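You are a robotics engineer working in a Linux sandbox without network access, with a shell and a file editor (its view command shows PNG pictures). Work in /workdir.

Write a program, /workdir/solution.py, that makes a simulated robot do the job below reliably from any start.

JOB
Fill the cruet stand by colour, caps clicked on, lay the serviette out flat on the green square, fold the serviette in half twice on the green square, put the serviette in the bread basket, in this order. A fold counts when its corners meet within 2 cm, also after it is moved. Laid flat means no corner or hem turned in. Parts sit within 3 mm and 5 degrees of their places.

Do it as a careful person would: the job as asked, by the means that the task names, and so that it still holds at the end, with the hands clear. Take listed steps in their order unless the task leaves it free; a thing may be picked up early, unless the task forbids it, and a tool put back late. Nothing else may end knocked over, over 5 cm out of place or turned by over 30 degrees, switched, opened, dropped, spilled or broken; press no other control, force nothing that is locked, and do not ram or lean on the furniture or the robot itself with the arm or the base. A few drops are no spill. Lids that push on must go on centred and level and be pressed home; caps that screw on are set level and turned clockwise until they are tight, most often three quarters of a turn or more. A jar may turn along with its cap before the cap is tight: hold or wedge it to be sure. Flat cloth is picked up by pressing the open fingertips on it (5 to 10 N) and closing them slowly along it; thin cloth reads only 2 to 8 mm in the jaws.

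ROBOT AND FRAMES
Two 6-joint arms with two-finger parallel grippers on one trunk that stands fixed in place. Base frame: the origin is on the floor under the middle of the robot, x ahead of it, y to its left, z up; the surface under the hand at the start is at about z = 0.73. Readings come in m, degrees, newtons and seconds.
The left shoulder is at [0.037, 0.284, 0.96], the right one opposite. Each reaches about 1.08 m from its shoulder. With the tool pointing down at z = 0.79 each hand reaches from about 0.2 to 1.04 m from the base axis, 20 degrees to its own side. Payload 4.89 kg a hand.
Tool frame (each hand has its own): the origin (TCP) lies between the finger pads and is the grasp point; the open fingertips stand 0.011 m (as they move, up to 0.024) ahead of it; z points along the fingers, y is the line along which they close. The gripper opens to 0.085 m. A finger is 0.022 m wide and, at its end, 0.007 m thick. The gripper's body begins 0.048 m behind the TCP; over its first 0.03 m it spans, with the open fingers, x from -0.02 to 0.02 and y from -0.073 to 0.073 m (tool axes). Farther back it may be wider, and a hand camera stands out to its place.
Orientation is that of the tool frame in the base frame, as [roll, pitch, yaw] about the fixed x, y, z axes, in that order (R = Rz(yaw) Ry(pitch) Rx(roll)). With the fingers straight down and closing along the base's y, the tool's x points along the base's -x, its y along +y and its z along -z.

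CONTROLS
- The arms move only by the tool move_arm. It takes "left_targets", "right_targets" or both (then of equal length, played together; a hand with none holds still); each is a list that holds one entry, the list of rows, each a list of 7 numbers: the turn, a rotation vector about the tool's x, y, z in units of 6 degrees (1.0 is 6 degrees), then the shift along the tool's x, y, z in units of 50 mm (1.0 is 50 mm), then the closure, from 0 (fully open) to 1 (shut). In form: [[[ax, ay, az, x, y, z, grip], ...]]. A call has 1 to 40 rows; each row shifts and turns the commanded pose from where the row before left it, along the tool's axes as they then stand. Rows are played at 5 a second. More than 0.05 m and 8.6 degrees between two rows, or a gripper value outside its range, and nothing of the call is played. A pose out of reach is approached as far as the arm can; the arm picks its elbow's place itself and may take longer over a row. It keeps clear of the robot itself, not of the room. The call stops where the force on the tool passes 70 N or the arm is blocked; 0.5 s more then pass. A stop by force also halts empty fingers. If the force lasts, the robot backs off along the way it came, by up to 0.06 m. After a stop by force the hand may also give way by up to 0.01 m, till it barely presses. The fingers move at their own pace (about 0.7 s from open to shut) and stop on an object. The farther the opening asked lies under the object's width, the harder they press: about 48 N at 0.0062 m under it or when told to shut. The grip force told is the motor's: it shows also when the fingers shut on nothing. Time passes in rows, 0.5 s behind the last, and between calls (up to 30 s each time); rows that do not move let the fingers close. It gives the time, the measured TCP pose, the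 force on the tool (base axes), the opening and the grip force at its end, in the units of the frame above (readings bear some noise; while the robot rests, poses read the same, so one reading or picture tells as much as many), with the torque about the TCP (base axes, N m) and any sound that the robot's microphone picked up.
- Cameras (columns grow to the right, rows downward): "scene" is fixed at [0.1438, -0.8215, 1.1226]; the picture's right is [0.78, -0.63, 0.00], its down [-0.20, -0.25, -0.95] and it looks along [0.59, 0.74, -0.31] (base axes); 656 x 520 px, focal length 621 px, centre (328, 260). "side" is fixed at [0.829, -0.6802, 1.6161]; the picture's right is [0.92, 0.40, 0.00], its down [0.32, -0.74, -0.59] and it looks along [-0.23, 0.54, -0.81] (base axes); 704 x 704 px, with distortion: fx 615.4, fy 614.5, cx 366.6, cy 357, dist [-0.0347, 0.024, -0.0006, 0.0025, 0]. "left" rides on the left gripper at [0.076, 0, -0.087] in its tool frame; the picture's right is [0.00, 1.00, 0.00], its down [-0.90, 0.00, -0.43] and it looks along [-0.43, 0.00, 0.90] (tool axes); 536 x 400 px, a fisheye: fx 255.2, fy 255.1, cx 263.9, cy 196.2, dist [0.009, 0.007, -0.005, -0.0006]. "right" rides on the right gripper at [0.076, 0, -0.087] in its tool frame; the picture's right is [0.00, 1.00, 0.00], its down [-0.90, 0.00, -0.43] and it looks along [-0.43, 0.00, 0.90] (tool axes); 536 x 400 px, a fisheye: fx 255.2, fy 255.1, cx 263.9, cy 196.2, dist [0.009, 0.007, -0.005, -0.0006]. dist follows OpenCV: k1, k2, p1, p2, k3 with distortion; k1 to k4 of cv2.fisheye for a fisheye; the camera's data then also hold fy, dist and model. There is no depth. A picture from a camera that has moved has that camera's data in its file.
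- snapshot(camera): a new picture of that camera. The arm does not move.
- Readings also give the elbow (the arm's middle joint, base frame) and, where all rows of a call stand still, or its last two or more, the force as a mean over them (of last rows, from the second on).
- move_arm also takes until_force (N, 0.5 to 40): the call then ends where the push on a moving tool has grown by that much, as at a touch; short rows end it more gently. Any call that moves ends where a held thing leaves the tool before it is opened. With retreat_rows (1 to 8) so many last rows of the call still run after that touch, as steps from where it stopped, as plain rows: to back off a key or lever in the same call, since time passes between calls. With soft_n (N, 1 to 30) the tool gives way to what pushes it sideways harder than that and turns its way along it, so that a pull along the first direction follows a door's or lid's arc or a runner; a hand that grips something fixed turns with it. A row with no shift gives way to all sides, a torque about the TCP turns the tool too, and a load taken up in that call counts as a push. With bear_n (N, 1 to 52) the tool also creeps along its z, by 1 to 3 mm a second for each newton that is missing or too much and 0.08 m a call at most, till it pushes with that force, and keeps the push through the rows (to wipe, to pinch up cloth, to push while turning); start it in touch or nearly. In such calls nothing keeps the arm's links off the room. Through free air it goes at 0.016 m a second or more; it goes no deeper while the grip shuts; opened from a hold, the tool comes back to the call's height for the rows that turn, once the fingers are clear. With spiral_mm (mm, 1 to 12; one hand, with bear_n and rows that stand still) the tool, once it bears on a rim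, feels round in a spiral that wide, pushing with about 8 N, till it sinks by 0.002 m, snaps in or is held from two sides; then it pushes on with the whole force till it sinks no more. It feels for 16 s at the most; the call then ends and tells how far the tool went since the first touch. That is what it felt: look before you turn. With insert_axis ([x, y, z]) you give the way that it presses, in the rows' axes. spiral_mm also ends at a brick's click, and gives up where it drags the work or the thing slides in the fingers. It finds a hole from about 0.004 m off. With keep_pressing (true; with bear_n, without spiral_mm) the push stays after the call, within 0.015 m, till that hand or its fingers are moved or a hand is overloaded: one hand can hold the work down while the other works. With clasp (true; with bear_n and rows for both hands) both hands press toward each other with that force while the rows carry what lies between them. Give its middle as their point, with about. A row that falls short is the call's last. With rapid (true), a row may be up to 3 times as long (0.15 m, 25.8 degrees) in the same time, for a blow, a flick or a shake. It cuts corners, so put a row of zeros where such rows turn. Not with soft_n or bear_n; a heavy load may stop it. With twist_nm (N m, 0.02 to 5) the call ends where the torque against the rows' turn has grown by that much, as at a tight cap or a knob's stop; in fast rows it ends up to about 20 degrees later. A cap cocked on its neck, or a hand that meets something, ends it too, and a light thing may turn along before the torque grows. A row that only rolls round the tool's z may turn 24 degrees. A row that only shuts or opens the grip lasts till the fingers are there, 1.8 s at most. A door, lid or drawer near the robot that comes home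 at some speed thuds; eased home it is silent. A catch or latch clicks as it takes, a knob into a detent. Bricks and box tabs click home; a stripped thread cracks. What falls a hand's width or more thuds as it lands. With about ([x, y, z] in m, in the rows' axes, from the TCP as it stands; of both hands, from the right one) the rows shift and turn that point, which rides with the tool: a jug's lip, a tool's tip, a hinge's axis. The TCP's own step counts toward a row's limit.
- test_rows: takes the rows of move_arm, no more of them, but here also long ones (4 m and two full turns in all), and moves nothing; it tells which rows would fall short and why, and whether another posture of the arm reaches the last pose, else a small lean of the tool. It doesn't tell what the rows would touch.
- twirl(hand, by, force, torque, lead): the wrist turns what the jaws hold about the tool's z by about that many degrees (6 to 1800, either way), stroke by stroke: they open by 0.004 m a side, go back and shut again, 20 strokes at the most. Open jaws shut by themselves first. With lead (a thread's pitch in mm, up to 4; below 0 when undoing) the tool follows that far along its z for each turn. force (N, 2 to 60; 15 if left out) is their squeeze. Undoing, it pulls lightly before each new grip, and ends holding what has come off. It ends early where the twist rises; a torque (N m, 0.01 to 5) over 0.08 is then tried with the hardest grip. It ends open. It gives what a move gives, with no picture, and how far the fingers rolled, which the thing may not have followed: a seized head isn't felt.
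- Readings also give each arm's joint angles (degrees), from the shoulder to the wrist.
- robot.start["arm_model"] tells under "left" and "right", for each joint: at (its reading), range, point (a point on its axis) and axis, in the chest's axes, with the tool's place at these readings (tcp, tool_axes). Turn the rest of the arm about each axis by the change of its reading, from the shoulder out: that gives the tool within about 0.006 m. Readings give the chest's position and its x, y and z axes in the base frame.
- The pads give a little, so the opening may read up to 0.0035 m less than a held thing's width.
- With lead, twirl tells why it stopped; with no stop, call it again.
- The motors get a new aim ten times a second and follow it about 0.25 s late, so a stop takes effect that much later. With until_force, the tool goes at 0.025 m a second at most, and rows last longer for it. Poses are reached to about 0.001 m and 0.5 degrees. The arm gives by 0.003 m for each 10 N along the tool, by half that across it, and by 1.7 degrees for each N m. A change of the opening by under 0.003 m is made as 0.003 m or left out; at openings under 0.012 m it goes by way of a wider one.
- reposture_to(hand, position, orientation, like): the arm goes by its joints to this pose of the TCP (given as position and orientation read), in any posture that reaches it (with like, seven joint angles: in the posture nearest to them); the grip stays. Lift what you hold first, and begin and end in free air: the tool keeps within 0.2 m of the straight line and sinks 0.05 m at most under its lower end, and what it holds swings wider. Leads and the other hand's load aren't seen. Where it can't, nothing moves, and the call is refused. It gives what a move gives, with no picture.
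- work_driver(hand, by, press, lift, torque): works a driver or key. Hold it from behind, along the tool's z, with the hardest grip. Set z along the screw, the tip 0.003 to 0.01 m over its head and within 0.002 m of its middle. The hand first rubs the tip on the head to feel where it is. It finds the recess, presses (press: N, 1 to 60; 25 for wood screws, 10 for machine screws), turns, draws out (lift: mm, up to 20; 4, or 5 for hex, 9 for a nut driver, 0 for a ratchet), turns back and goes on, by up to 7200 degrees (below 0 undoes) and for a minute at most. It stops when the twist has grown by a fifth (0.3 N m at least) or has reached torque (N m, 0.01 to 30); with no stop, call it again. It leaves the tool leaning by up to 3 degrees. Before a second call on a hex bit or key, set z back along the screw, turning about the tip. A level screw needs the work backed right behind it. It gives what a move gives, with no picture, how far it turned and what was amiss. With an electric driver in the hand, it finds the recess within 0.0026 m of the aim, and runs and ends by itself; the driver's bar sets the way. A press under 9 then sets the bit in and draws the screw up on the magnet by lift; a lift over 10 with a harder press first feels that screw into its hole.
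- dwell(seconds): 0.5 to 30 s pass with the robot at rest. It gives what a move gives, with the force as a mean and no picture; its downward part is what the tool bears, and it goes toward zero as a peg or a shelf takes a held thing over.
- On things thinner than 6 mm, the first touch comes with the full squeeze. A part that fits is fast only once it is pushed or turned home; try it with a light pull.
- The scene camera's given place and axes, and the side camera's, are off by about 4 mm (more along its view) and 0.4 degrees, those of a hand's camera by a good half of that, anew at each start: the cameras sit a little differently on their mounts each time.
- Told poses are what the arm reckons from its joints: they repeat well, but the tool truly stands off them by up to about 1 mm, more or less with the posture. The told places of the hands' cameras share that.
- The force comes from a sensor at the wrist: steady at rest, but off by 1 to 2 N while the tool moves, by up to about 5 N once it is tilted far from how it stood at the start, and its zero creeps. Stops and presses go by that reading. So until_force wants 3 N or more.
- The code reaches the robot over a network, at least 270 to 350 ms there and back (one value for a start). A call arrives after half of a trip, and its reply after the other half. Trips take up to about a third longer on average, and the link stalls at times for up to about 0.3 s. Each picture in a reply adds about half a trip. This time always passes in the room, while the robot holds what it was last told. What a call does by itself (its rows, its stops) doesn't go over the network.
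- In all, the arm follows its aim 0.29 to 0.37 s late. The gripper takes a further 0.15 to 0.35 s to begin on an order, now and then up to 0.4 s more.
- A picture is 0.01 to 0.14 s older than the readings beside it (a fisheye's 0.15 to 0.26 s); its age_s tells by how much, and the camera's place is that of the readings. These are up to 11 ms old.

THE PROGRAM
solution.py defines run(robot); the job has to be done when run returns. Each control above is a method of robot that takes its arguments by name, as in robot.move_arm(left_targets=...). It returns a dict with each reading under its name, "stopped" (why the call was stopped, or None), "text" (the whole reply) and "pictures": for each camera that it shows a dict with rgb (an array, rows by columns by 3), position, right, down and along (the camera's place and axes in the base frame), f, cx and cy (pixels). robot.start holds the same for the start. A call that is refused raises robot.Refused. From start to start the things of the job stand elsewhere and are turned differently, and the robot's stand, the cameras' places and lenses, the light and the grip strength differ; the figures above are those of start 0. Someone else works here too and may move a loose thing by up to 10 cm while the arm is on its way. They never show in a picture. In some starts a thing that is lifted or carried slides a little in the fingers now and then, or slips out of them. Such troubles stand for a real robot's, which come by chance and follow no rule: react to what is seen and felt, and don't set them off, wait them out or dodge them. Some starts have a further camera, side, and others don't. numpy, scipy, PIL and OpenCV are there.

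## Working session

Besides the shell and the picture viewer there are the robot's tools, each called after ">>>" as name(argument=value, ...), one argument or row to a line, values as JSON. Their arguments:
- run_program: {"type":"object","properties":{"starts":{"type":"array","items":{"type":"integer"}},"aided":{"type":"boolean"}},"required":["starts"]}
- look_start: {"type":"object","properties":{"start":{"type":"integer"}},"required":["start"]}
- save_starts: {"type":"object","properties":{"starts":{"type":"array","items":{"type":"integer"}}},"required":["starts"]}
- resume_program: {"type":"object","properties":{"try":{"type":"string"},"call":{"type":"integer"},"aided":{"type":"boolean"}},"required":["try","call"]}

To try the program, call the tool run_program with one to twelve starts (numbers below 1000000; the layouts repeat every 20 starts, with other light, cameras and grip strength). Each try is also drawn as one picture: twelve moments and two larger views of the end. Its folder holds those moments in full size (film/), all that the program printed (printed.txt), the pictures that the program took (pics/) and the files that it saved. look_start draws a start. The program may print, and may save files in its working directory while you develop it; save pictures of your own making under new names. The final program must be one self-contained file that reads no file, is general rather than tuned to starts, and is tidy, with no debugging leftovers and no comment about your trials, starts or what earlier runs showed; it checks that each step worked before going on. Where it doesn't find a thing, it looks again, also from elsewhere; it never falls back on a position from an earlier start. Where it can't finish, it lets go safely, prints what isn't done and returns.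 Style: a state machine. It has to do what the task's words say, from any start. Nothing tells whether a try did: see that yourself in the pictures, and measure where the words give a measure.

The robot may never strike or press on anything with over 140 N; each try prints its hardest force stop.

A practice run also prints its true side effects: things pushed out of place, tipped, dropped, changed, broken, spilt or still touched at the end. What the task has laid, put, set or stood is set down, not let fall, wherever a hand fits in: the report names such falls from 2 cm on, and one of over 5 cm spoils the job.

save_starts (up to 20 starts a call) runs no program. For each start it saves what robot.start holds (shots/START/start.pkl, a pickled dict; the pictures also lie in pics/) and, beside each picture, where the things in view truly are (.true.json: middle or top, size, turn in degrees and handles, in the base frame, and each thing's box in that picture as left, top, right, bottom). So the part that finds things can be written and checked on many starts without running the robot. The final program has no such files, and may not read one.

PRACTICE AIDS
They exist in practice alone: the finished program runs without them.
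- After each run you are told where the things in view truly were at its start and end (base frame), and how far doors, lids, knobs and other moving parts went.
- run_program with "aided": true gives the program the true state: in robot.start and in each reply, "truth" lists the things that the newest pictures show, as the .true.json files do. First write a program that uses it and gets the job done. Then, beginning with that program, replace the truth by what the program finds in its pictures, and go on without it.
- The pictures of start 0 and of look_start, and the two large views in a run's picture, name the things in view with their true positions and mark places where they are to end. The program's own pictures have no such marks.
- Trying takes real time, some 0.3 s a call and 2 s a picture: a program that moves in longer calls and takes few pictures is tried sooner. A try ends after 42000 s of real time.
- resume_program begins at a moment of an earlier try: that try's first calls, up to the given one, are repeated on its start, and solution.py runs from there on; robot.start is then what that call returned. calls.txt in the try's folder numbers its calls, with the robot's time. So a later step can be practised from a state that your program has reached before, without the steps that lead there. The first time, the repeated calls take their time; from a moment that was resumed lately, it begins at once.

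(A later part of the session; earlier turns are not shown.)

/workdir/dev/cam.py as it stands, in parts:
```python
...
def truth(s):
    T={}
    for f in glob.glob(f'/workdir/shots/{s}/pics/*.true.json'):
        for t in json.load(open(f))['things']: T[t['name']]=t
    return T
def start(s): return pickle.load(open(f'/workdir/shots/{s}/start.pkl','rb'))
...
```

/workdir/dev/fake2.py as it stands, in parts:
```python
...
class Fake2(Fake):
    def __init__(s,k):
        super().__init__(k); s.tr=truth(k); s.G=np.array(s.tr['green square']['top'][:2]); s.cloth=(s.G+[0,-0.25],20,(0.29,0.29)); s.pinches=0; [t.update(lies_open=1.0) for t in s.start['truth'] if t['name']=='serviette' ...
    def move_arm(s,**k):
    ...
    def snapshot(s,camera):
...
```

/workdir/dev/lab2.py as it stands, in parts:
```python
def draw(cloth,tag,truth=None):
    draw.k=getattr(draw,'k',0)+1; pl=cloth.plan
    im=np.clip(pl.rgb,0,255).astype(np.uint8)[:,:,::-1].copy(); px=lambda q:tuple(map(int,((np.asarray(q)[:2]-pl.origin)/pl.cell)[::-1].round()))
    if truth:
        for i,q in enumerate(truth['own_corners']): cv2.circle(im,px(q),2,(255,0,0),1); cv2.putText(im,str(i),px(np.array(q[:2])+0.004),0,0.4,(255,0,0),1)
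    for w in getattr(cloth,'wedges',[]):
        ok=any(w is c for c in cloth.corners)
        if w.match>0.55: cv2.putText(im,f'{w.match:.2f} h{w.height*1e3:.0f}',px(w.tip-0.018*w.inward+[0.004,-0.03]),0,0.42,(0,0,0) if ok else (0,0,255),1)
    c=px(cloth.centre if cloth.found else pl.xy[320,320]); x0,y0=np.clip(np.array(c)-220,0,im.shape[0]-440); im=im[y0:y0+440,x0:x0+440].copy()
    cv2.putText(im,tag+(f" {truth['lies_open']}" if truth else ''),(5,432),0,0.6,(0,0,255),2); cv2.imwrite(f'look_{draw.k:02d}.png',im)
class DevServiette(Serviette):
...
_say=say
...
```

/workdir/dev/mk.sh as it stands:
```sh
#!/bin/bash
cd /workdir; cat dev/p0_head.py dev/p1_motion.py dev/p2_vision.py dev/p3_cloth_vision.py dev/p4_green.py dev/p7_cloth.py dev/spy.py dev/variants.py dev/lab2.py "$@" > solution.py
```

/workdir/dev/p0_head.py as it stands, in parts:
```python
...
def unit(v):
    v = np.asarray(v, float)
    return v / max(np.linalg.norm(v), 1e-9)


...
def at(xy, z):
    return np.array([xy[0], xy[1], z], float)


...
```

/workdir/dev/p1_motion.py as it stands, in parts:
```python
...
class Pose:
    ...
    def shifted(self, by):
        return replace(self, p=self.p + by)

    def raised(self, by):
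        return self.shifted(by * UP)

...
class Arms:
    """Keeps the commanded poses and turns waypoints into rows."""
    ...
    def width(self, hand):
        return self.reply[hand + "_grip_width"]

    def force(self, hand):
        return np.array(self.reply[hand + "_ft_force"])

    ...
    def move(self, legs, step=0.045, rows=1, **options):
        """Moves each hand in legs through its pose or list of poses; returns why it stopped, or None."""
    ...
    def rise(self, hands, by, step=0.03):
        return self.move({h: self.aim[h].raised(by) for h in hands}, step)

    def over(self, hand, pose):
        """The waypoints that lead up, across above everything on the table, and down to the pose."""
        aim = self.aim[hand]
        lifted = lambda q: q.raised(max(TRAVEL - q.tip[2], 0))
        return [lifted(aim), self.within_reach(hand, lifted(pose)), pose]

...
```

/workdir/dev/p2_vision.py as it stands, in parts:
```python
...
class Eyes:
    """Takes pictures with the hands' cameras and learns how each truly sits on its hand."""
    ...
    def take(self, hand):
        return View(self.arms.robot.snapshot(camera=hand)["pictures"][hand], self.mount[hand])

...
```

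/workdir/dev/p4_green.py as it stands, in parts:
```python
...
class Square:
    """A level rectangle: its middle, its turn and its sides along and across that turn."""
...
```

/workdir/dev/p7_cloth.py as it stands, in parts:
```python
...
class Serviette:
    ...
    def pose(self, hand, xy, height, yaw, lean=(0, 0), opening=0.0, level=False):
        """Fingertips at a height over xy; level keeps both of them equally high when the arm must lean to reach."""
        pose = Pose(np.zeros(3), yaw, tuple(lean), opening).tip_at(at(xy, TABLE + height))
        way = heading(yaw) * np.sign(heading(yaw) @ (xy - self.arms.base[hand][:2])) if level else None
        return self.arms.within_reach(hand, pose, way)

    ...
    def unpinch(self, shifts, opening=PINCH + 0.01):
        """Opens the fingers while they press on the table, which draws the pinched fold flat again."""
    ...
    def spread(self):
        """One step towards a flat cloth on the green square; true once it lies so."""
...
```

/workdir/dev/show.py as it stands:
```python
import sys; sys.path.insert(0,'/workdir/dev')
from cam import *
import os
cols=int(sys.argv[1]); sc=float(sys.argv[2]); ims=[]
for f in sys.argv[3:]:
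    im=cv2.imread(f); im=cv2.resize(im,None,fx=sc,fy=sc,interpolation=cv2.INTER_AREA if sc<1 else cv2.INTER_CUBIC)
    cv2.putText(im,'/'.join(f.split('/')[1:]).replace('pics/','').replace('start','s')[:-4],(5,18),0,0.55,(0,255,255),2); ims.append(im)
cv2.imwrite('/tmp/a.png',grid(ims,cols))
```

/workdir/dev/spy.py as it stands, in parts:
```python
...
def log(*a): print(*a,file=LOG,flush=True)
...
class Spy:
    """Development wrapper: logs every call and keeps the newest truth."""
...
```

View /tmp/a1.png

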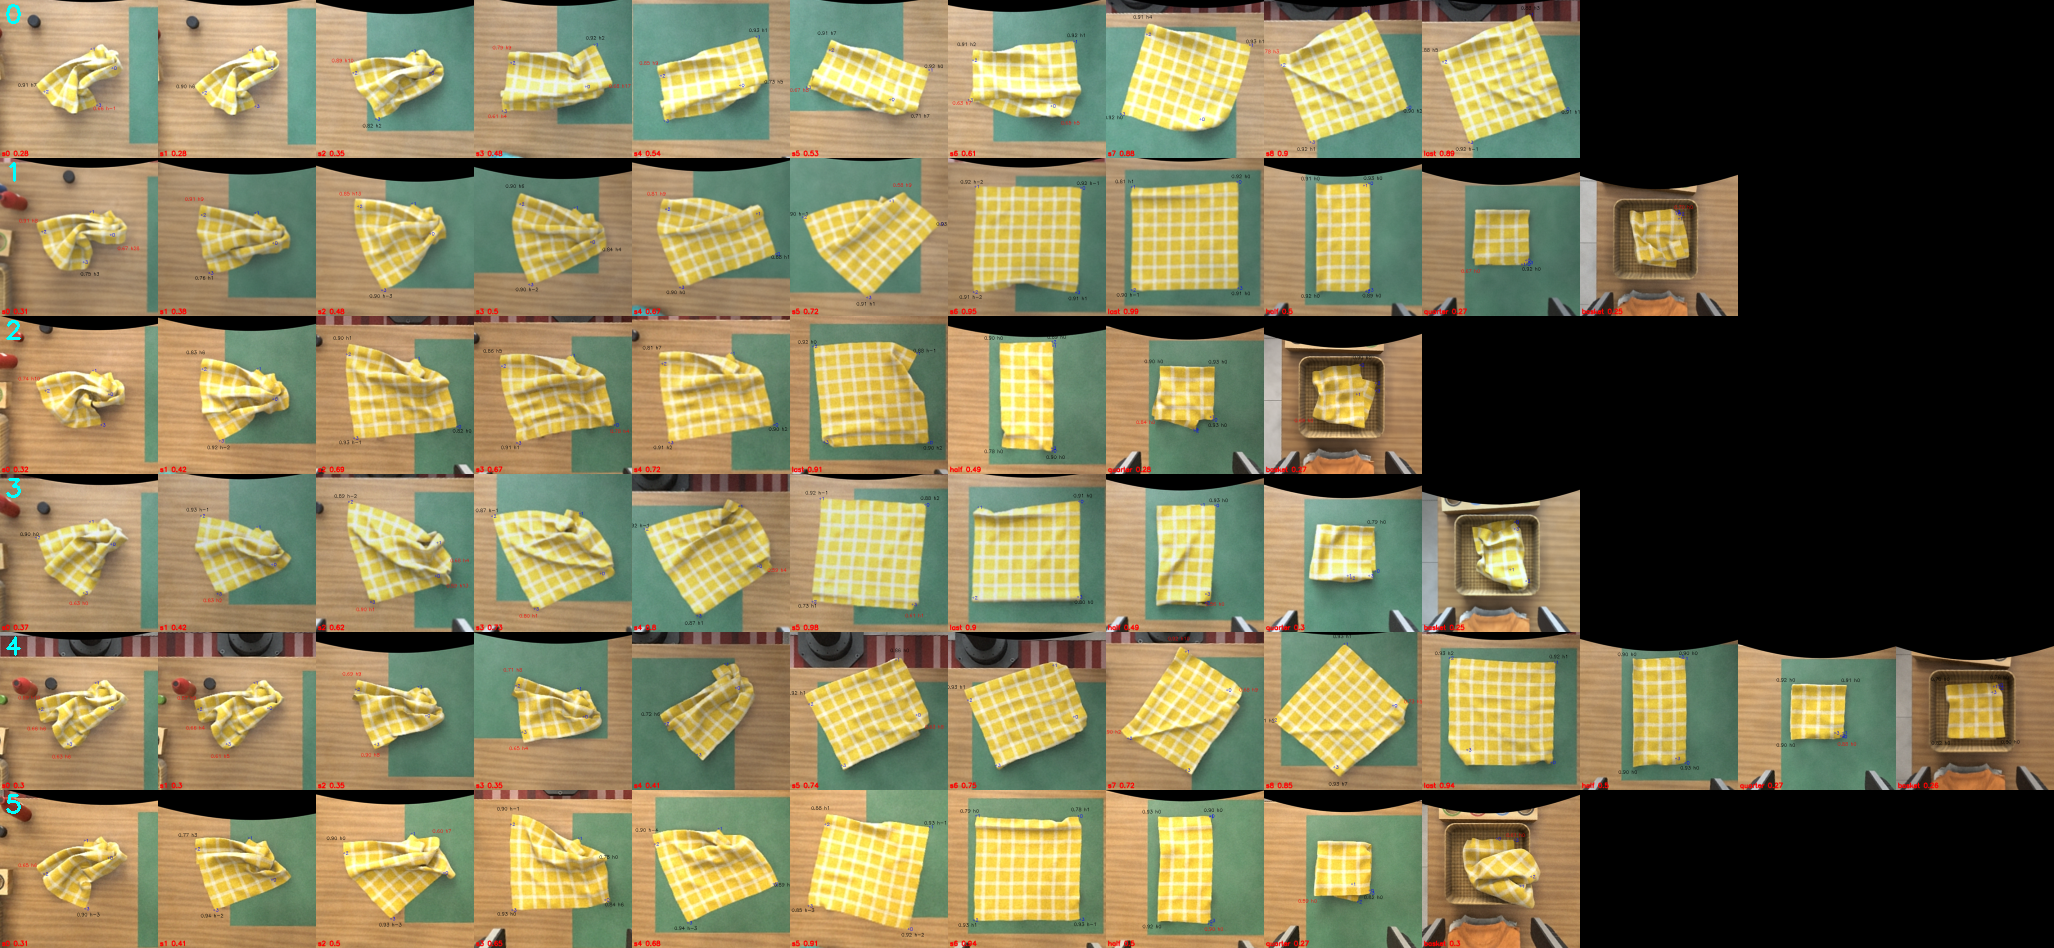

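View /tmp/a2.png

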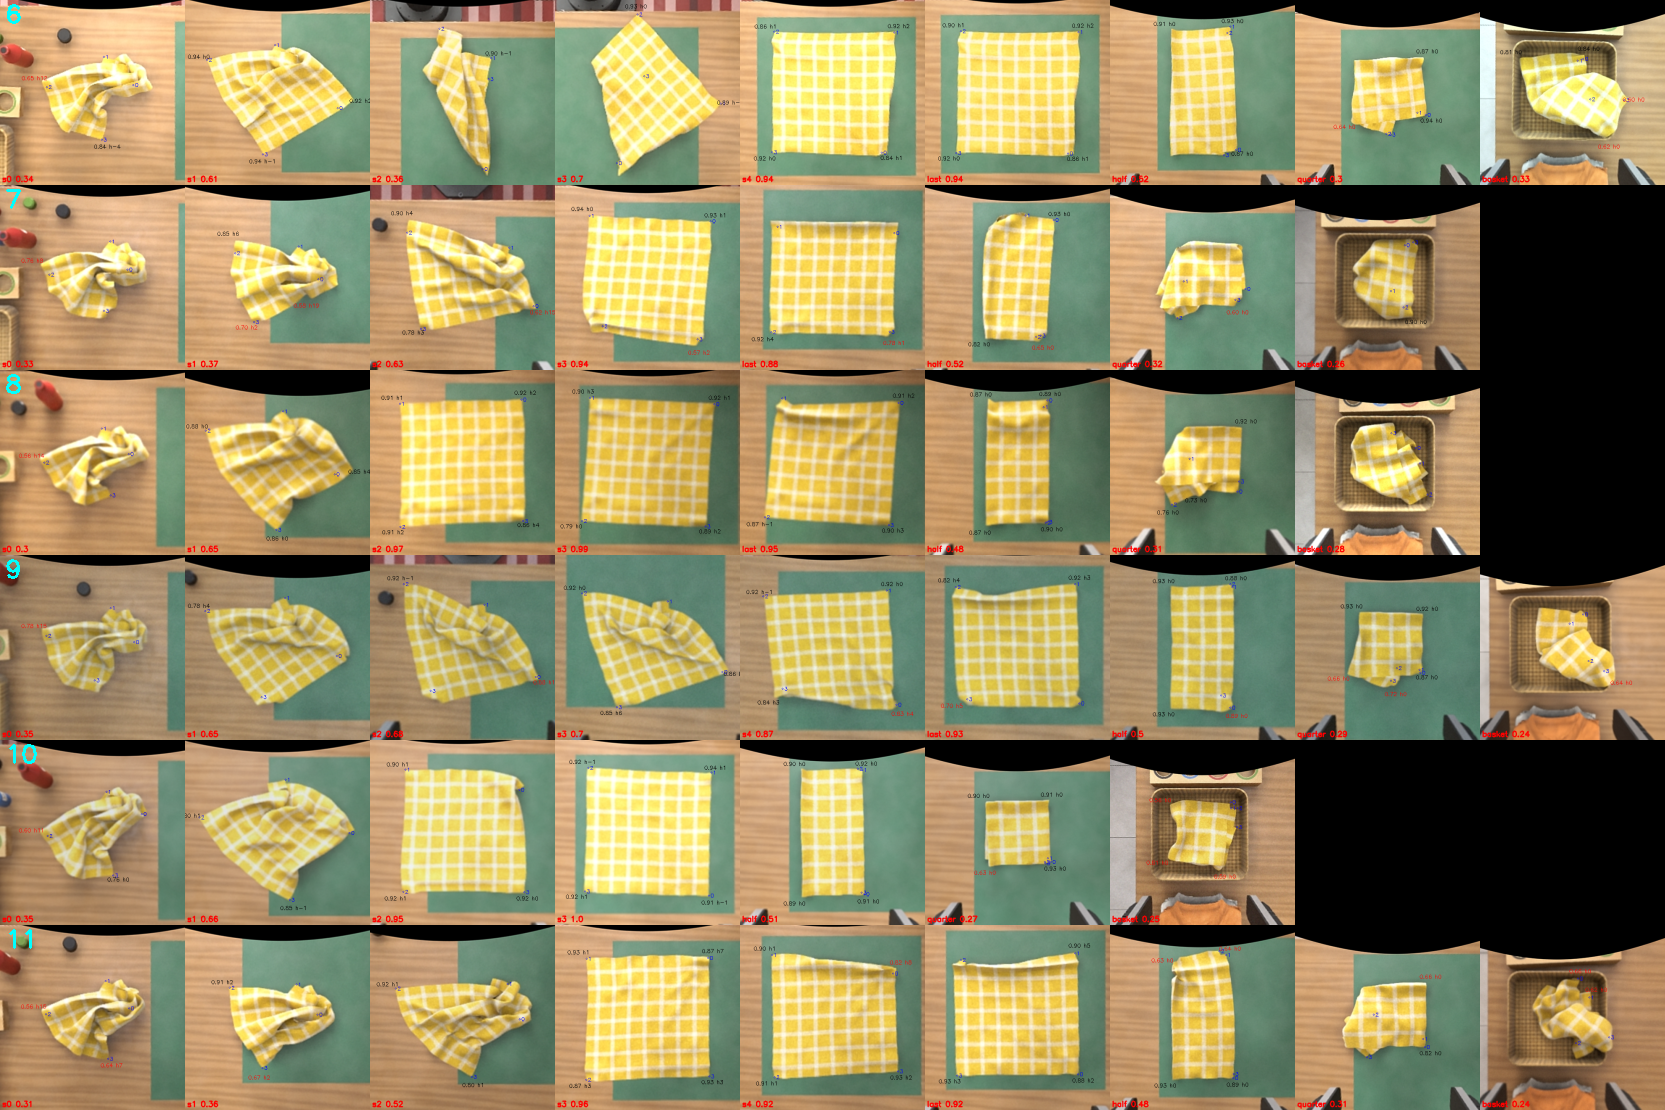

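```bash
cd /workdir; grep -nE '^(TRUE|LOOK|FOLD|CARRY|LAY)' runs/009_start10/log.txt | cut -c1-260 | sed 's/np.float64//g'; sed -n '/^LAY 1/,$p' runs/009_start10/log.txt | grep '^#' | cut -c1-190; tail -3 runs/009_start10/calls.txt | cut -c1-200; python3 dev/show.py 4 1.0 runs/009_start10/look_0[4-7].png runs/009_start1/look_0[89].png runs/009_start1/look_1[01].png
```

```text
18:LOOK 1 s0 A0.0305 1 0 [([0.784, -0.047], (0.76), 0.0, [0.03, 0.023])]
19:TRUE 0.35 0.782 [[0.638, 0.02, 0.731], [0.585, -0.064, 0.733], [0.69, -0.204, 0.731], [0.784, -0.048, 0.731]] sides [0.161, 0.099, 0.175, 0.182] diags 0.23 0.2
32:LOOK 2 s1 A0.0582 2 1 [([0.656, -0.108], (0.8), 0.001, [0.023, 0.022]), ([0.855, 0.11], (0.85), -0.001, [0.032, 0.024])]
33:TRUE 0.66 0.763 [[0.693, 0.251, 0.731], [0.566, 0.099, 0.731], [0.656, -0.106, 0.731], [0.852, 0.109, 0.731]] sides [0.213, 0.198, 0.224, 0.291] diags 0.359 0.286
47:LAY -1 0.228 [0.0016, 0.002]
59:LOOK 3 s2 A0.0833 3 2 [([0.55, 0.005], (0.9), 0.001, [0.026, 0.034]), ([0.843, -0.001], (0.92), 0.001, [0.024, 0.024]), ([0.843, 0.289], (0.92), 0.0, [0.034, 0.026])]
60:TRUE 0.95 0.757 [[0.597, 0.278, 0.731], [0.549, 0.007, 0.731], [0.84, 0.002, 0.731], [0.841, 0.29, 0.732]] sides [0.244, 0.275, 0.291, 0.288] diags 0.368 0.407
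74:LAY 1 0.238 [0.0016, 0.0016]
86:LOOK 4 s3 A0.0880 4 4 [([0.542, 0.087], (0.92), -0.001, [0.026, 0.026]), ([0.838, 0.08], (0.92), 0.001, [0.034, 0.026]), ([0.851, 0.378], (0.91), -0.001, [0.034, 0.034]), ([0.556, 0.383], (0.94), 0.001, [0.024, 0.034]
87:TRUE 1.0 0.736 [[0.847, 0.378, 0.731], [0.554, 0.384, 0.732], [0.543, 0.091, 0.731], [0.837, 0.083, 0.735]] sides [0.295, 0.293, 0.293, 0.294] diags 0.418 0.413
100:FOLD [0.0016, 0.0023]
106:LOOK 5 half A0.0451 4 1 [([0.551, 0.088], (0.9), 0.0, [0.033, 0.026]), ([0.857, 0.088], (0.89), 0.0, [0.036, 0.036]), ([0.852, 0.239], (0.91), 0.0, [0.034, 0.034]), ([0.55, 0.233], (0.92), 0.0, [0.03, 0.033])]
107:TRUE 0.51 0.746 [[0.848, 0.239, 0.731], [0.552, 0.234, 0.734], [0.549, 0.223, 0.733], [0.844, 0.232, 0.731]] sides [0.008, 0.296, 0.011, 0.295] diags 0.299 0.292
119:FOLD [0.0031, 0.002]
125:LOOK 6 quarter A0.0235 3 0 [([0.583, 0.086], (0.9), 0.0, [0.034, 0.036]), ([0.731, 0.242], (0.93), 0.0, [0.034, 0.036]), ([0.58, 0.236], (0.91), 0.0, [0.036, 0.034])]
126:TRUE 0.27 0.753 [[0.727, 0.242, 0.731], [0.718, 0.235, 0.731], [0.727, 0.228, 0.731], [0.73, 0.229, 0.733]] sides [0.013, 0.011, 0.011, 0.003] diags 0.014 0.013
135:CARRY 0.0023
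141:LOOK 7 basket A0.0211 0 0 []
142:TRUE 0.25 0.771 [[0.779, -0.358, 0.735], [0.793, -0.357, 0.735], [0.793, -0.342, 0.735], [0.838, -0.343, 0.74]] sides [0.061, 0.014, 0.015, 0.045] diags 0.021 0.047
#60 t1881 c173.5 mv   L[0.5901, 0.3495, 0.758] F[0.9, -1.5, 0.6] w0.0016 R[0.589, 0.1086, 0.7592] F[-0.3, 1.1, 0.1] w0.0016
#61 t1907 c175.1 mv {'bear_n': 4}  L[0.5903, 0.3497, 0.756] F[0.7, -1.7, 1.0] w0.0016
#62 t1938 c176.6 mv {'bear_n': 4}  R[0.5893, 0.1085, 0.7555] F[-0.5, 1.3, 2.1] w0.0016
#63 t2014 c180.2 mv   L[0.573, 0.3675, 0.7525] F[0.5, -0.3, 3.5] w0.0499
#64 t2054 c183.0 mv   R[0.5716, 0.0908, 0.752] F[0.5, 0.5, 2.6] w0.0503
#65 t2070 c184.6 mv   L[0.5732, 0.3672, 0.7908] F[0.5, -0.4, -0.2] w0.0499 R[0.5714, 0.0906, 0.7902] F[-0.1, 0.2, -0.8] w0.0503
#66 t2087 c188.7 mv   R[0.4808, -0.3768, 1.0645] F[0.0, 0.2, 0.0] w0.0417
#67 t2098 c192.2 mv   L[0.7624, 0.2274, 1.0735] F[0.8, -0.1, 0.8] w0.085
#68 t2101 c192.2 snapshot {'camera': 'left'} 
#69 t2111 c195.3 mv   L[0.7617, 0.3694, 1.0747] F[0.8, -0.8, 0.6] w0.085
#70 t2114 c195.3 snapshot {'camera': 'left'} 
#71 t2137 c200.8 mv   L[0.8244, 0.2305, 0.7821] F[-0.4, 0.4, 1.0] w0.0402 R[0.5695, 0.2321, 0.7772] F[-0.3, 0.0, 0.3] w0.0417
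#72 t2146 c202.2 mv   L[0.8243, 0.2306, 0.7545] F[0.5, -0.3, 1.5] w0.0402 R[0.5685, 0.2338, 0.754] F[0.3, -0.4, 0.0] w0.0417
#73 t2158 c203.4 mv   L[0.8243, 0.2297, 0.7548] F[0.6, -0.8, 0.8] w0.0402
#74 t2183 c205.2 mv {'bear_n': 7}  L[0.8247, 0.2299, 0.7536] F[-0.7, 0.0, 6.7] w0.0406
#75 t2369 c220.5 mv   L[0.8247, 0.2293, 0.7554] F[-0.5, -0.1, 6.8] w0.0016
#76 t2382 c221.7 mv   R[0.5683, 0.2339, 0.7542] F[-0.3, -0.2, -0.1] w0.0374
#77 t2403 c223.4 mv {'bear_n': 7}  R[0.5685, 0.2342, 0.7536] F[-1.4, -0.5, 7.8] w0.0374
#78 t2582 c237.6 mv   R[0.5691, 0.2348, 0.7551] F[-0.6, 0.4, 4.8] w0.0023
#79 t2650 c242.8 mv   L[0.8298, 0.1042, 0.7616] F[0.8, -0.1, 1.1] w0.0016 R[0.5735, 0.1029, 0.7642] F[-0.4, 0.4, 0.5] w0.0023
#80 t2676 c245.0 mv   L[0.8297, 0.1041, 0.7613] F[0.2, 0.4, 0.4] w0.0203 R[0.5735, 0.1033, 0.7638] F[-0.3, 0.5, -0.5] w0.0203
#81 t2687 c246.5 mv   L[0.8303, 0.0845, 0.8111] F[0.6, 0.1, -0.3] w0.0203 R[0.5734, 0.0835, 0.8131] F[-0.1, -0.3, -0.9] w0.0203
#82 t2699 c250.5 mv   R[0.4804, -0.3767, 1.0639] F[-0.5, -0.2, -0.9] w0.0398
#83 t2711 c253.1 mv   L[0.7666, 0.1579, 0.9944] F[1.2, -0.2, 1.1] w0.085
#84 t2714 c253.1 snapshot {'camera': 'left'} 
#85 t2730 c258.1 mv   L[0.6992, 0.2242, 0.7849] F[1.5, -0.6, 0.5] w0.0402 R[0.7004, 0.0966, 0.7787] F[0.3, -1.7, -0.9] w0.0398
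#86 t2739 c259.4 mv   L[0.6994, 0.2242, 0.7578] F[1.6, -0.3, 0.5] w0.0402 R[0.7022, 0.0996, 0.757] F[0.1, -1.2, 0.2] w0.0398
#87 t2751 c260.6 mv   L[0.6996, 0.2243, 0.7578] F[1.5, -0.2, 0.4] w0.0402
#88 t2768 c262.4 mv {'bear_n': 7}  L[0.6998, 0.2235, 0.7562] F[2.1, -0.8, 7.5] w0.0402
#89 t2945 c275.6 mv   L[0.7001, 0.2237, 0.758] F[2.5, 0.0, 4.6] w0.0031
#90 t2962 c276.8 mv   R[0.7023, 0.0995, 0.757] F[0.2, -1.1, 0.0] w0.0398
#91 t2991 c278.6 mv {'bear_n': 7}  R[0.7025, 0.1003, 0.7557] F[1.0, -2.1, 6.8] w0.0402
#92 t3099 c282.9 mv   R[0.7029, 0.1007, 0.7572] F[-0.1, -1.4, 4.9] w0.002
#93 t3234 c288.3 mv   L[0.601, 0.2249, 0.7656] F[1.8, 0.1, 5.6] w0.0031 R[0.6027, 0.0996, 0.7674] F[0.6, -0.8, 7.5] w0.002
#94 t3285 c291.6 mv   L[0.6012, 0.225, 0.7648] F[1.4, -0.9, 0.4] w0.0203 R[0.6025, 0.0998, 0.7685] F[-0.1, -1.3, -0.6] w0.0199
#95 t3302 c293.2 mv   L[0.581, 0.2242, 0.8147] F[2.4, -0.7, -0.3] w0.0203 R[0.5824, 0.0999, 0.8143] F[0.4, -1.2, -0.9] w0.0199
#96 t3315 c298.0 mv   R[0.4803, -0.3773, 1.065] F[-0.1, 0.6, -0.8] w0.0413
#97 t3326 c302.3 mv   L[0.7267, 0.1626, 0.9537] F[0.3, -0.1, 0.0] w0.085
#98 t3329 c302.3 snapshot {'camera': 'left'} 
#99 t3342 c306.8 mv   L[0.4788, 0.619, 1.0624] F[0.3, -0.7, 0.5] w0.041
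#100 t3358 c311.9 mv   R[0.607, 0.1565, 0.7762] F[-0.2, -0.2, -0.2] w0.0413
#101 t3371 c313.3 mv   R[0.6076, 0.1597, 0.7548] F[-0.3, -0.3, 0.6] w0.0413
#102 t3384 c314.4 mv   R[0.6077, 0.1596, 0.7549] F[-0.3, -0.4, 0.4] w0.0413
#103 t3413 c316.8 mv {'bear_n': 7}  R[0.6089, 0.16, 0.7543] F[-0.5, -1.6, 7.5] w0.0398
#104 t3483 c321.5 mv   R[0.6075, 0.1601, 0.7567] F[-1.7, 0.5, 7.9] w0.0023
#105 t3566 c327.9 mv   R[0.8524, -0.3513, 1.0286] F[-0.5, 0.0, -0.6] w0.0023
#106 t3634 c332.5 mv   R[0.8495, -0.4683, 0.7643] F[-0.5, 0.0, 0.3] w0.0023
#107 t3664 c334.2 mv   R[0.8495, -0.4681, 0.7645] F[-0.4, -0.1, -0.1] w0.025
#108 t3681 c336.0 mv   R[0.8504, -0.4681, 0.8435] F[0.1, 0.3, -0.5] w0.025
#109 t3690 c338.8 mv   R[0.9107, -0.4288, 0.936] F[-0.2, -0.2, -0.3] w0.085
#110 t3693 c338.8 snapshot {'camera': 'right'} 
108 336.0 s move_arm
109 338.8 s move_arm
110 339.1 s snapshot
```

View /tmp/a.png

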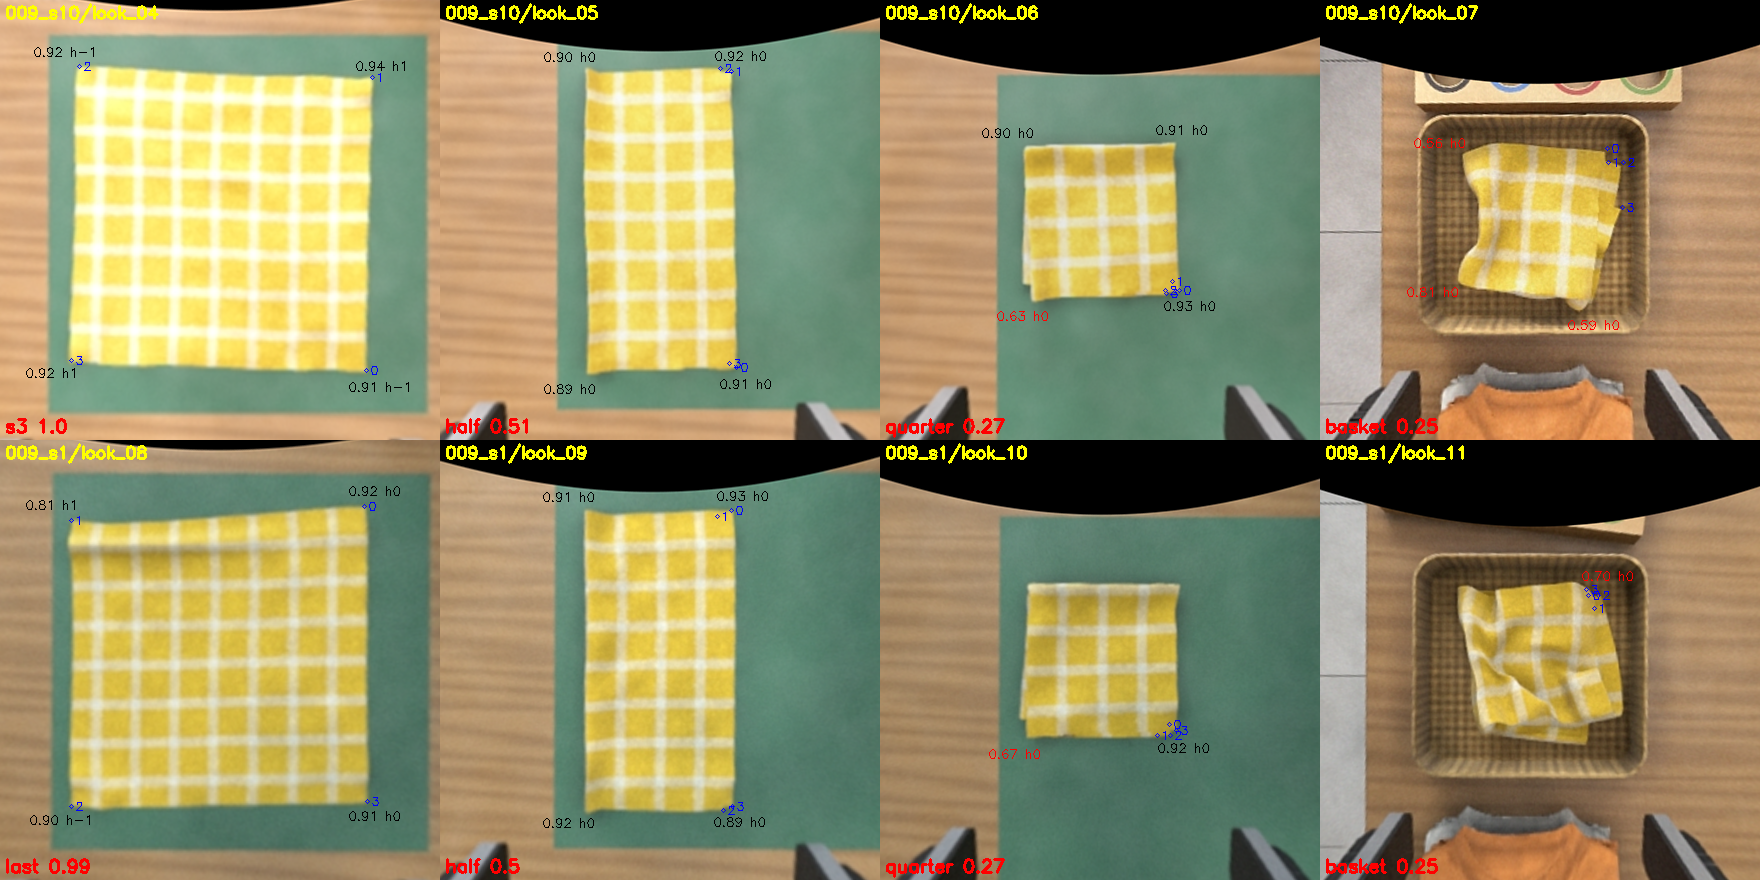

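```bash
cd /workdir; cat > dev/sumry.py <<'EOF'
import sys,re,ast,numpy as np
run=sys.argv[1]
for s in sys.argv[2:]:
    L=open(f'runs/{run}_start{s}/log.txt').read().split('\n'); out=[]
    for i,l in enumerate(L):
        if l.startswith('LOOK'): tag=l.split()[2]
        if l.startswith('TRUE') and tag in('half','quarter','basket','last'):
            C=np.array(ast.literal_eval(l[l.index('[['):l.index(']]')+2])); D=np.linalg.norm(C[:,None]-C,axis=-1)+np.eye(4)*9
            if tag=='half': out.append(f"half {np.round(np.sort(D.min(1))[[0,3]]*1e3)}")
            elif tag!='last': out.append(f"{tag} {np.round((D*(D<9)).max()*1e3)} top {l.split()[2]} "+str(np.round((C-np.median(C,0))[:,:2]*1e3).astype(int).tolist()).replace(' ',''))
        if l.startswith(('FOLD','CARRY')): out.append(l)
    print(s,' | '.join(out))
EOF
python3 dev/sumry.py 009 1 2 3 4 5 6 7 8 9 10 11; python3 dev/show.py 6 0.75 runs/009_start5/look_0[789].png runs/009_start6/look_0[67].png runs/009_start6/look_08.png runs/009_start9/look_0[678].png runs/009_start8/look_0[567].png
```

```text
1 FOLD [0.002, 0.002] | half [10. 15.] | FOLD [0.0023, 0.002] | quarter 20.0 top 0.749 [[-9,0],[2,-12],[2,1],[-3,7]] | CARRY 0.0051 | basket 21.0 top 0.775 [[0,-4],[13,4],[0,8],[-6,-5]]
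2 FOLD [0.002, 0.002] | half [ 8. 12.] | FOLD [0.0016, 0.0023] | quarter 59.0 top 0.756 [[-13,29],[-21,22],[17,-22],[14,-24]] | CARRY 0.0032 | basket 84.0 top 0.763 [[-61,-22],[21,-31],[-10,23],[11,22]]
3 FOLD [0.0032, 0.002] | half [25. 38.] | FOLD [0.0015, 0.0032] | quarter 78.0 top 0.757 [[-13,43],[0,-34],[7,-25],[0,26]] | CARRY 0.002 | basket 169.0 top 0.774 [[-76,1],[56,-12],[89,33],[-56,-1]]
4 FOLD [0.0019, 0.0019] | half [14. 29.] | FOLD [0.0023, 0.0023] | quarter 25.0 top 0.753 [[6,3],[-5,4],[4,-3],[-4,-19]] | CARRY 0.0027 | basket 30.0 top 0.756 [[-6,7],[-2,-7],[2,8],[15,-12]]
5 FOLD [0.0019, 0.0016] | half [ 2. 11.] | FOLD [0.0016, 0.0019] | quarter 57.0 top 0.768 [[-4,17],[-22,-32],[27,-16],[3,19]] | CARRY 0.0016 | basket 149.0 top 0.801 [[-54,-56],[78,9],[50,39],[-50,-8]]
6 FOLD [0.0016, 0.0016] | half [17. 32.] | FOLD [0.002, 0.002] | quarter 104.0 top 0.759 [[-22,52],[-27,32],[23,-42],[25,-32]] | CARRY 0.002 | basket 146.0 top 0.788 [[-50,-9],[-46,-21],[46,9],[49,90]]
7 FOLD [0.0016, 0.0016] | half [11. 68.] | FOLD [0.002, 0.002] | quarter 176.0 top 0.761 [[-13,85],[-31,-62],[56,-77],[13,62]] | CARRY 0.002 | basket 157.0 top 0.769 [[-55,2],[55,-32],[93,-2],[-62,22]]
8 FOLD [0.0021, 0.0017] | half [ 6. 19.] | FOLD [0.0021, 0.0017] | quarter 169.0 top 0.785 [[12,57],[-66,-57],[43,-99],[-12,61]] | CARRY 0.0021 | basket 171.0 top 0.772 [[-19,-5],[18,5],[92,23],[-54,-64]]
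9 FOLD [0.0015, 0.0015] | half [ 9. 36.] | FOLD [0.0015, 0.002] | quarter 76.0 top 0.76 [[4,29],[-3,27],[-7,-27],[22,-41]] | CARRY 0.0015 | basket 145.0 top 0.788 [[-66,-7],[-44,-39],[44,6],[68,43]]
10 FOLD [0.0016, 0.0023] | half [ 8. 11.] | FOLD [0.0031, 0.002] | quarter 14.0 top 0.753 [[0,10],[-9,3],[0,-4],[3,-3]] | CARRY 0.0023 | basket 61.0 top 0.771 [[-14,-8],[0,-7],[0,8],[45,7]]
11 FOLD [0.0021, 0.0016] | half [10. 18.] | FOLD [0.0021, 0.0016] | quarter 144.0 top 0.768 [[10,63],[-9,59],[-68,-59],[33,-75]] | CARRY 0.0021 | basket 159.0 top 0.794 [[-93,-14],[-47,14],[62,-19],[47,60]]
```

View /tmp/a.png

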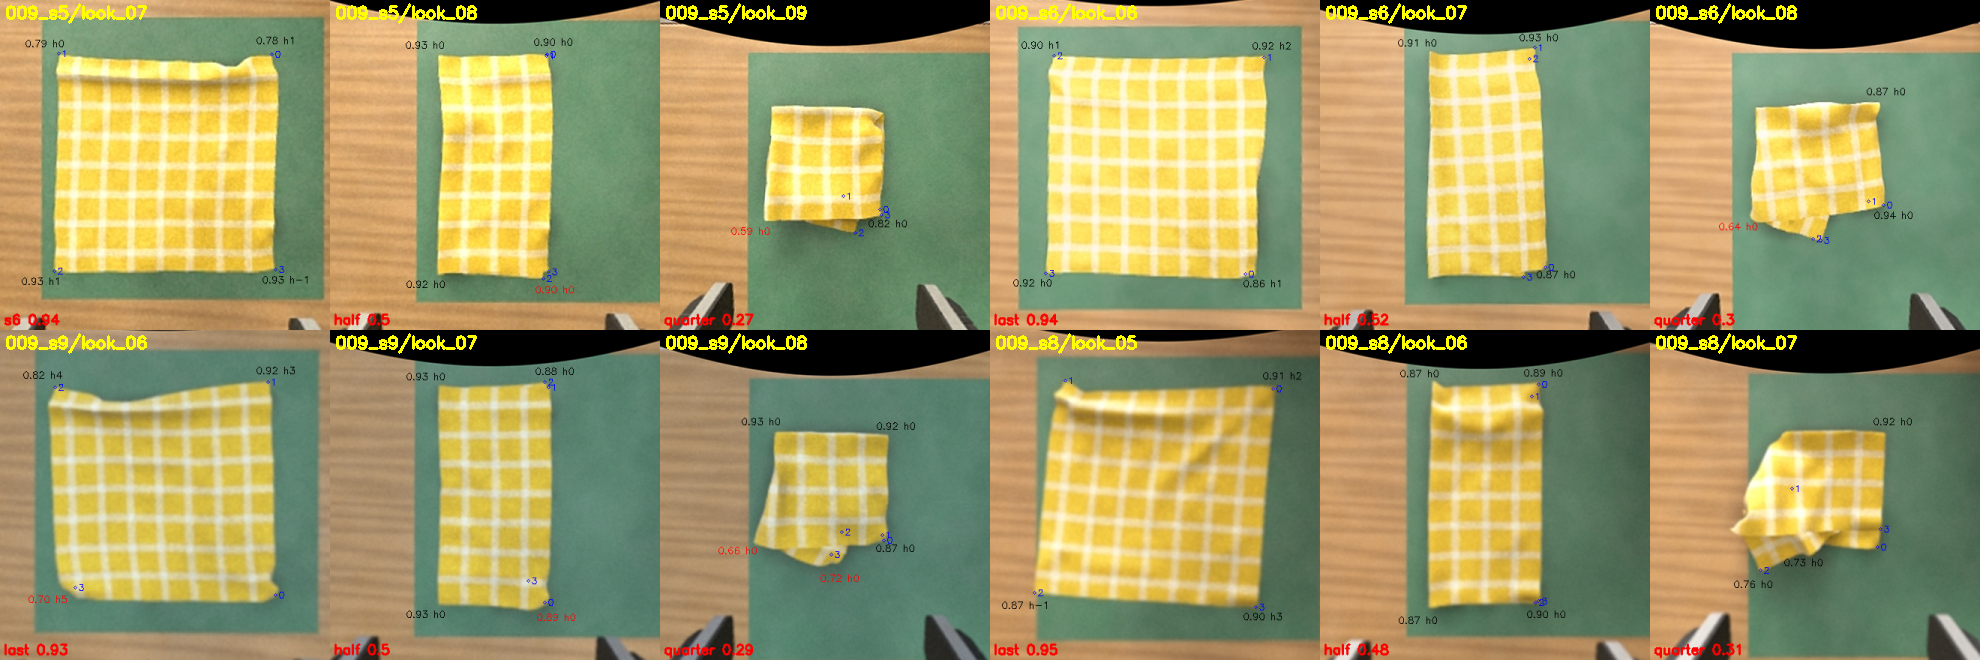

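```bash
cd /workdir; cat > dev/lab3.py <<'EOF'
def setup(robot):
    r=Spy(robot); arms=Arms(r); eyes=Eyes(arms); S=DevServiette(arms,eyes)
    t=r.truth.get('green square')
    if t: S.green=Square(t['top'][:2],0,(0.38,0.38))
    return r,arms,eyes,S
def shot(eyes,hand,tag,crop=None):
    v=eyes.take(hand); im=v.rgb[:,:,::-1].copy(); shot.k=getattr(shot,'k',0)+1
    if crop: im=im[crop[0]:crop[1],crop[2]:crop[3]].copy()
    cv2.putText(im,tag,(5,20),0,0.55,(0,0,255),2); cv2.imwrite(f'shot_{shot.k:02d}.png',im); return v
def nip(S,hand,pose,opening,force,rows,shift=(0,0),wiggle=0.0,end=0.0,bear=False):
    arms=S.arms; pose=pose.spread(opening)
    arms.move({hand:arms.over(hand,pose.raised(0.03))+[pose.raised(0.03)]}); arms.move({hand:pose.raised(0.005)},0.015)
    arms.move({hand:arms.aim[hand]},rows=4,bear_n=force); aim=arms.aim[hand]; c0=arms.reply['clock']
    steps=[replace(aim.spread(opening+(end-opening)*k/rows).shifted(at(np.array(shift)*k/rows,0)),yaw=aim.yaw+wiggle*(k%2)) for k in range(1,rows+1)]
    arms.move({hand:steps+steps[-1:]},**({'bear_n':force} if bear else {}))
    return f"w{arms.width(hand)*1e3:.1f} F{arms.force(hand)[2]:.0f} {arms.reply['clock']-c0:.1f}s"
def corners(r): return (np.array(r.truth['serviette']['own_corners'])*1e3).astype(int).tolist()
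EOF
cat > dev/e6.py <<'EOF'
def run(robot):
    global V
    V=dict(close='plain')
    r,arms,eyes,S=setup(robot); C=np.array(r.truth['serviette']['own_corners']); _say(corners(r))
    if robot.start['clock']<280:
        edge=C[:,1].mean()
        for x,kind,op,f,wig in ((0.60,'E',0.04,7,0),(0.70,'N',0.06,7,1.0),(0.80,'N',0.04,16,1.0)):
            if kind=='E': res=nip(S,'left',S.pose('left',np.array([x,edge-0.028+op/2]),0,0),op,f,8,(0,-op/2))
            else: res=nip(S,'left',S.pose('left',np.array([x,edge-0.018]),0,-90),op,f,8,wiggle=wig)
            arms.rise(['left'],0.045,0.015); tag=f'{kind} {op} {f} {res} -> {arms.width("left")*1e3:.1f}'; shot(eyes,'left',tag); _say(tag,corners(r))
            arms.rise(['left'],-0.04,0.015); S.unpinch({'left':np.array([0,op/2*(kind=='E')])},op)
        shot(eyes,'left','end')
    else:
        q=C[:,:2].mean(0); inward=unit([-1,-1]); op=0.04
        res=nip(S,'left',S.pose('left',q+inward*(0.036-op/2),0,-45),op,7,8,inward*op/2)
        arms.rise(['left'],0.045,0.015); shot(eyes,'left',res); _say(res,corners(r))
        arms.rise(['left'],0.18,0.03); shot(eyes,'left',res); r.snapshot(camera='scene'); _say(arms.width('left'),corners(r))
EOF
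dev/mk.sh dev/lab3.py dev/e6.py; cd /tmp/w; python3 /workdir/dev/fake2.py 10 | tail -2
```

```text
N 0.06 7 w1.6 F0 0.0s -> 1.6 [[638, 20, 731], [585, -64, 733], [690, -204, 731], [784, -48, 731]]
N 0.04 16 w1.6 F0 0.0s -> 1.6 [[638, 20, 731], [585, -64, 733], [690, -204, 731], [784, -48, 731]]
```

>>> resume_program(
  try="009_start10",
  call=84,
  aided=true,
)

```text
start 10: the program ran to its end; ended at 314 s after 31 calls; force stops 0; side effects: none; picture: runs/010_start10/film.png
truly, at the start (base frame, m): cruet stand middle [0.702, -0.417, 0.742], turned -90.0 degrees; oil cruet middle [0.612, -0.517, 0.78], turned 85.0 degrees; vinegar cruet middle [0.557, -0.21, 0.78], turned -101.0 degrees; salt cruet middle [0.605, -0.306, 0.757], turned -139.0 degrees; pepper cruet middle [0.634, -0.41, 0.757], turned -93.0 degrees; oil cap middle [0.575, -0.392, 0.739], turned 124.0 degrees; vinegar cap middle [0.567, -0.454, 0.739], turned -59.0 degrees; salt cap middle [0.493, -0.504, 0.739], turned -33.0 degrees; pepper cap middle [0.518, -0.327, 0.739], turned -32.0 degrees; serviette middle [0.666, -0.072, 0.746], its own corners [[0.638, 0.02, 0.731], [0.585, -0.064, 0.733], [0.69, -0.204, 0.731], [0.784, -0.048, 0.731]], 35% lying open; green square top [0.7, 0.25, 0.73], turned -90.0 degrees; basket top [0.852, -0.431, 0.734], turned -90.0 degrees; bread basket middle [0.852, -0.431, 0.75], turned -90.0 degrees
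truly, at the end (base frame, m): cruet stand middle [0.702, -0.417, 0.742], turned -90.0 degrees; oil cruet middle [0.612, -0.517, 0.78], turned 85.0 degrees; vinegar cruet middle [0.557, -0.21, 0.78], turned -101.0 degrees; salt cruet middle [0.605, -0.306, 0.757], turned -139.0 degrees; pepper cruet middle [0.634, -0.41, 0.757], turned -93.0 degrees; oil cap middle [0.575, -0.392, 0.739], turned 124.0 degrees; vinegar cap middle [0.567, -0.454, 0.739], turned -59.0 degrees; salt cap middle [0.493, -0.504, 0.739], turned -33.0 degrees; pepper cap middle [0.518, -0.327, 0.739], turned -32.0 degrees; serviette middle [0.702, 0.181, 0.734], its own corners [[0.809, 0.278, 0.731], [0.569, 0.244, 0.734], [0.568, 0.241, 0.734], [0.826, 0.257, 0.731]], 47% lying open; green square top [0.7, 0.25, 0.73], turned -90.0 degrees; basket top [0.852, -0.431, 0.734], turned -90.0 degrees; peg middle [1.145, 0.295, 0.738], turned 5.0 degrees; peg middle [1.14, 0.35, 0.738], turned -6.0 degrees; teal t-shirt middle [1.082, -0.029, 0.752], its own corners (two of the hem, then the upper outer ends) [[1.124, -0.048, 0.731], [1.089, -0.014, 0.752], [1.166, -0.095, 0.733], [1.114, 0.046, 0.731]], the middle of its top edge [0.982, -0.106, 0.734], 24% lying open; peg tin middle [1.16, 0.44, 0.75], turned -90.0 degrees
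[[848, 239, 731], [552, 234, 734], [549, 223, 733], [844, 232, 731]]
E 0.04 7 w1.6 F6 2.7s -> 1.6 [[828, 255, 731], [563, 225, 771], [551, 224, 733], [842, 233, 731]]
N 0.06 7 w2.7 F8 2.9s -> 2.7 [[767, 286, 731], [592, 255, 731], [585, 249, 732], [802, 262, 733]]
N 0.04 16 w2.7 F15 2.7s -> 2.7 [[812, 271, 780], [569, 244, 734], [568, 240, 734], [805, 251, 761]]
```

>>> resume_program(
  try="009_start10",
  call=98,
  aided=true,
)

```text
start 10: the program ran to its end; ended at 318 s after 9 calls; force stops 0; side effects: cr serviette is still touched; picture: runs/011_start10/film.png
truly, at the start (base frame, m): cruet stand middle [0.702, -0.417, 0.742], turned -90.0 degrees; oil cruet middle [0.612, -0.517, 0.78], turned 85.0 degrees; vinegar cruet middle [0.557, -0.21, 0.78], turned -101.0 degrees; salt cruet middle [0.605, -0.306, 0.757], turned -139.0 degrees; pepper cruet middle [0.634, -0.41, 0.757], turned -93.0 degrees; oil cap middle [0.575, -0.392, 0.739], turned 124.0 degrees; vinegar cap middle [0.567, -0.454, 0.739], turned -59.0 degrees; salt cap middle [0.493, -0.504, 0.739], turned -33.0 degrees; pepper cap middle [0.518, -0.327, 0.739], turned -32.0 degrees; serviette middle [0.666, -0.072, 0.746], its own corners [[0.638, 0.02, 0.731], [0.585, -0.064, 0.733], [0.69, -0.204, 0.731], [0.784, -0.048, 0.731]], 35% lying open; green square top [0.7, 0.25, 0.73], turned -90.0 degrees; basket top [0.852, -0.431, 0.734], turned -90.0 degrees; bread basket middle [0.852, -0.431, 0.75], turned -90.0 degrees
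truly, at the end (base frame, m): cruet stand middle [0.702, -0.417, 0.742], turned -90.0 degrees; oil cruet middle [0.612, -0.517, 0.78], turned 85.0 degrees; vinegar cruet middle [0.557, -0.21, 0.78], turned -101.0 degrees; salt cruet middle [0.605, -0.306, 0.757], turned -139.0 degrees; pepper cruet middle [0.634, -0.41, 0.757], turned -93.0 degrees; oil cap middle [0.575, -0.392, 0.739], turned 124.0 degrees; vinegar cap middle [0.567, -0.454, 0.739], turned -59.0 degrees; salt cap middle [0.493, -0.504, 0.739], turned -33.0 degrees; pepper cap middle [0.518, -0.327, 0.739], turned -32.0 degrees; serviette middle [0.69, 0.191, 0.826], its own corners [[0.697, 0.211, 0.954], [0.74, 0.231, 0.731], [0.752, 0.223, 0.731], [0.707, 0.202, 0.954]], 14% lying open; green square top [0.7, 0.25, 0.73], turned -90.0 degrees; basket top [0.852, -0.431, 0.734], turned -90.0 degrees
[[727, 242, 731], [718, 235, 731], [727, 228, 731], [730, 229, 733]]
w1.6 F7 2.8s [[696, 212, 774], [713, 227, 731], [723, 223, 731], [706, 203, 774]]
0.0016 [[697, 211, 954], [740, 231, 731], [752, 223, 731], [707, 202, 954]]
```

```bash
ls -la --time-style=full-iso /workdir/runs | tail -3
```

```text
drwxr-xr-x  4 agent agent 4096 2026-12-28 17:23:30.258370991 +0000 009_start9
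drwxr-xr-x  4 agent agent 4096 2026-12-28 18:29:38.418538362 +0000 010_start10
drwxr-xr-x  4 agent agent 4096 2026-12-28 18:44:05.358574928 +0000 011_start10
```

```bash
cd /workdir; python3 dev/show.py 3 1.0 runs/010_start10/shot_0*.png runs/011_start10/shot_0*.png; grep '^#' runs/010_start10/log.txt | cut -c1-130 | head -12; tail -2 runs/011_start10/log.txt | cut -c1-100
```

```text
#1 t9 c256.6 mv   L[0.5997, 0.2243, 0.7824] F[1.7, 0.0, 0.7] w0.041
#2 t16 c257.9 mv   L[0.6, 0.2242, 0.7571] F[0.3, 0.1, 1.3] w0.041
#3 t34 c259.7 mv {'bear_n': 7}  L[0.6001, 0.224, 0.7537] F[-0.7, 0.3, 7.2] w0.041
#4 t69 c262.4 mv   L[0.6006, 0.2046, 0.7559] F[1.0, 1.3, 6.3] w0.0016
#5 t91 c264.0 mv   L[0.5994, 0.2038, 0.7973] F[1.0, -0.6, 0.2] w0.0016
#6 t98 c264.0 snapshot {'camera': 'left'} 
#7 t113 c266.1 mv   L[0.5998, 0.2037, 0.7576] F[0.3, 0.0, 1.2] w0.0016
#8 t126 c267.7 mv {'bear_n': 4}  L[0.5999, 0.2035, 0.7559] F[-0.1, -0.1, 1.9] w0.0016
#9 t151 c270.4 mv   L[0.5994, 0.2239, 0.754] F[0.6, -0.8, 3.3] w0.0402
#10 t164 c272.0 mv   L[0.5991, 0.224, 0.7935] F[0.2, -0.1, -0.1] w0.0402
#11 t178 c276.8 mv   L[0.6997, 0.2142, 0.7779] F[0.8, -0.5, 0.6] w0.0605
#12 t184 c278.2 mv   L[0.6994, 0.2142, 0.7533] F[0.5, 0.5, 1.2] w0.0605
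#9 t143 c316.5 snapshot {'camera': 'scene'} 
0.0016 [[697, 211, 954], [740, 231, 731], [752, 223, 731], [707, 202, 954]]
```

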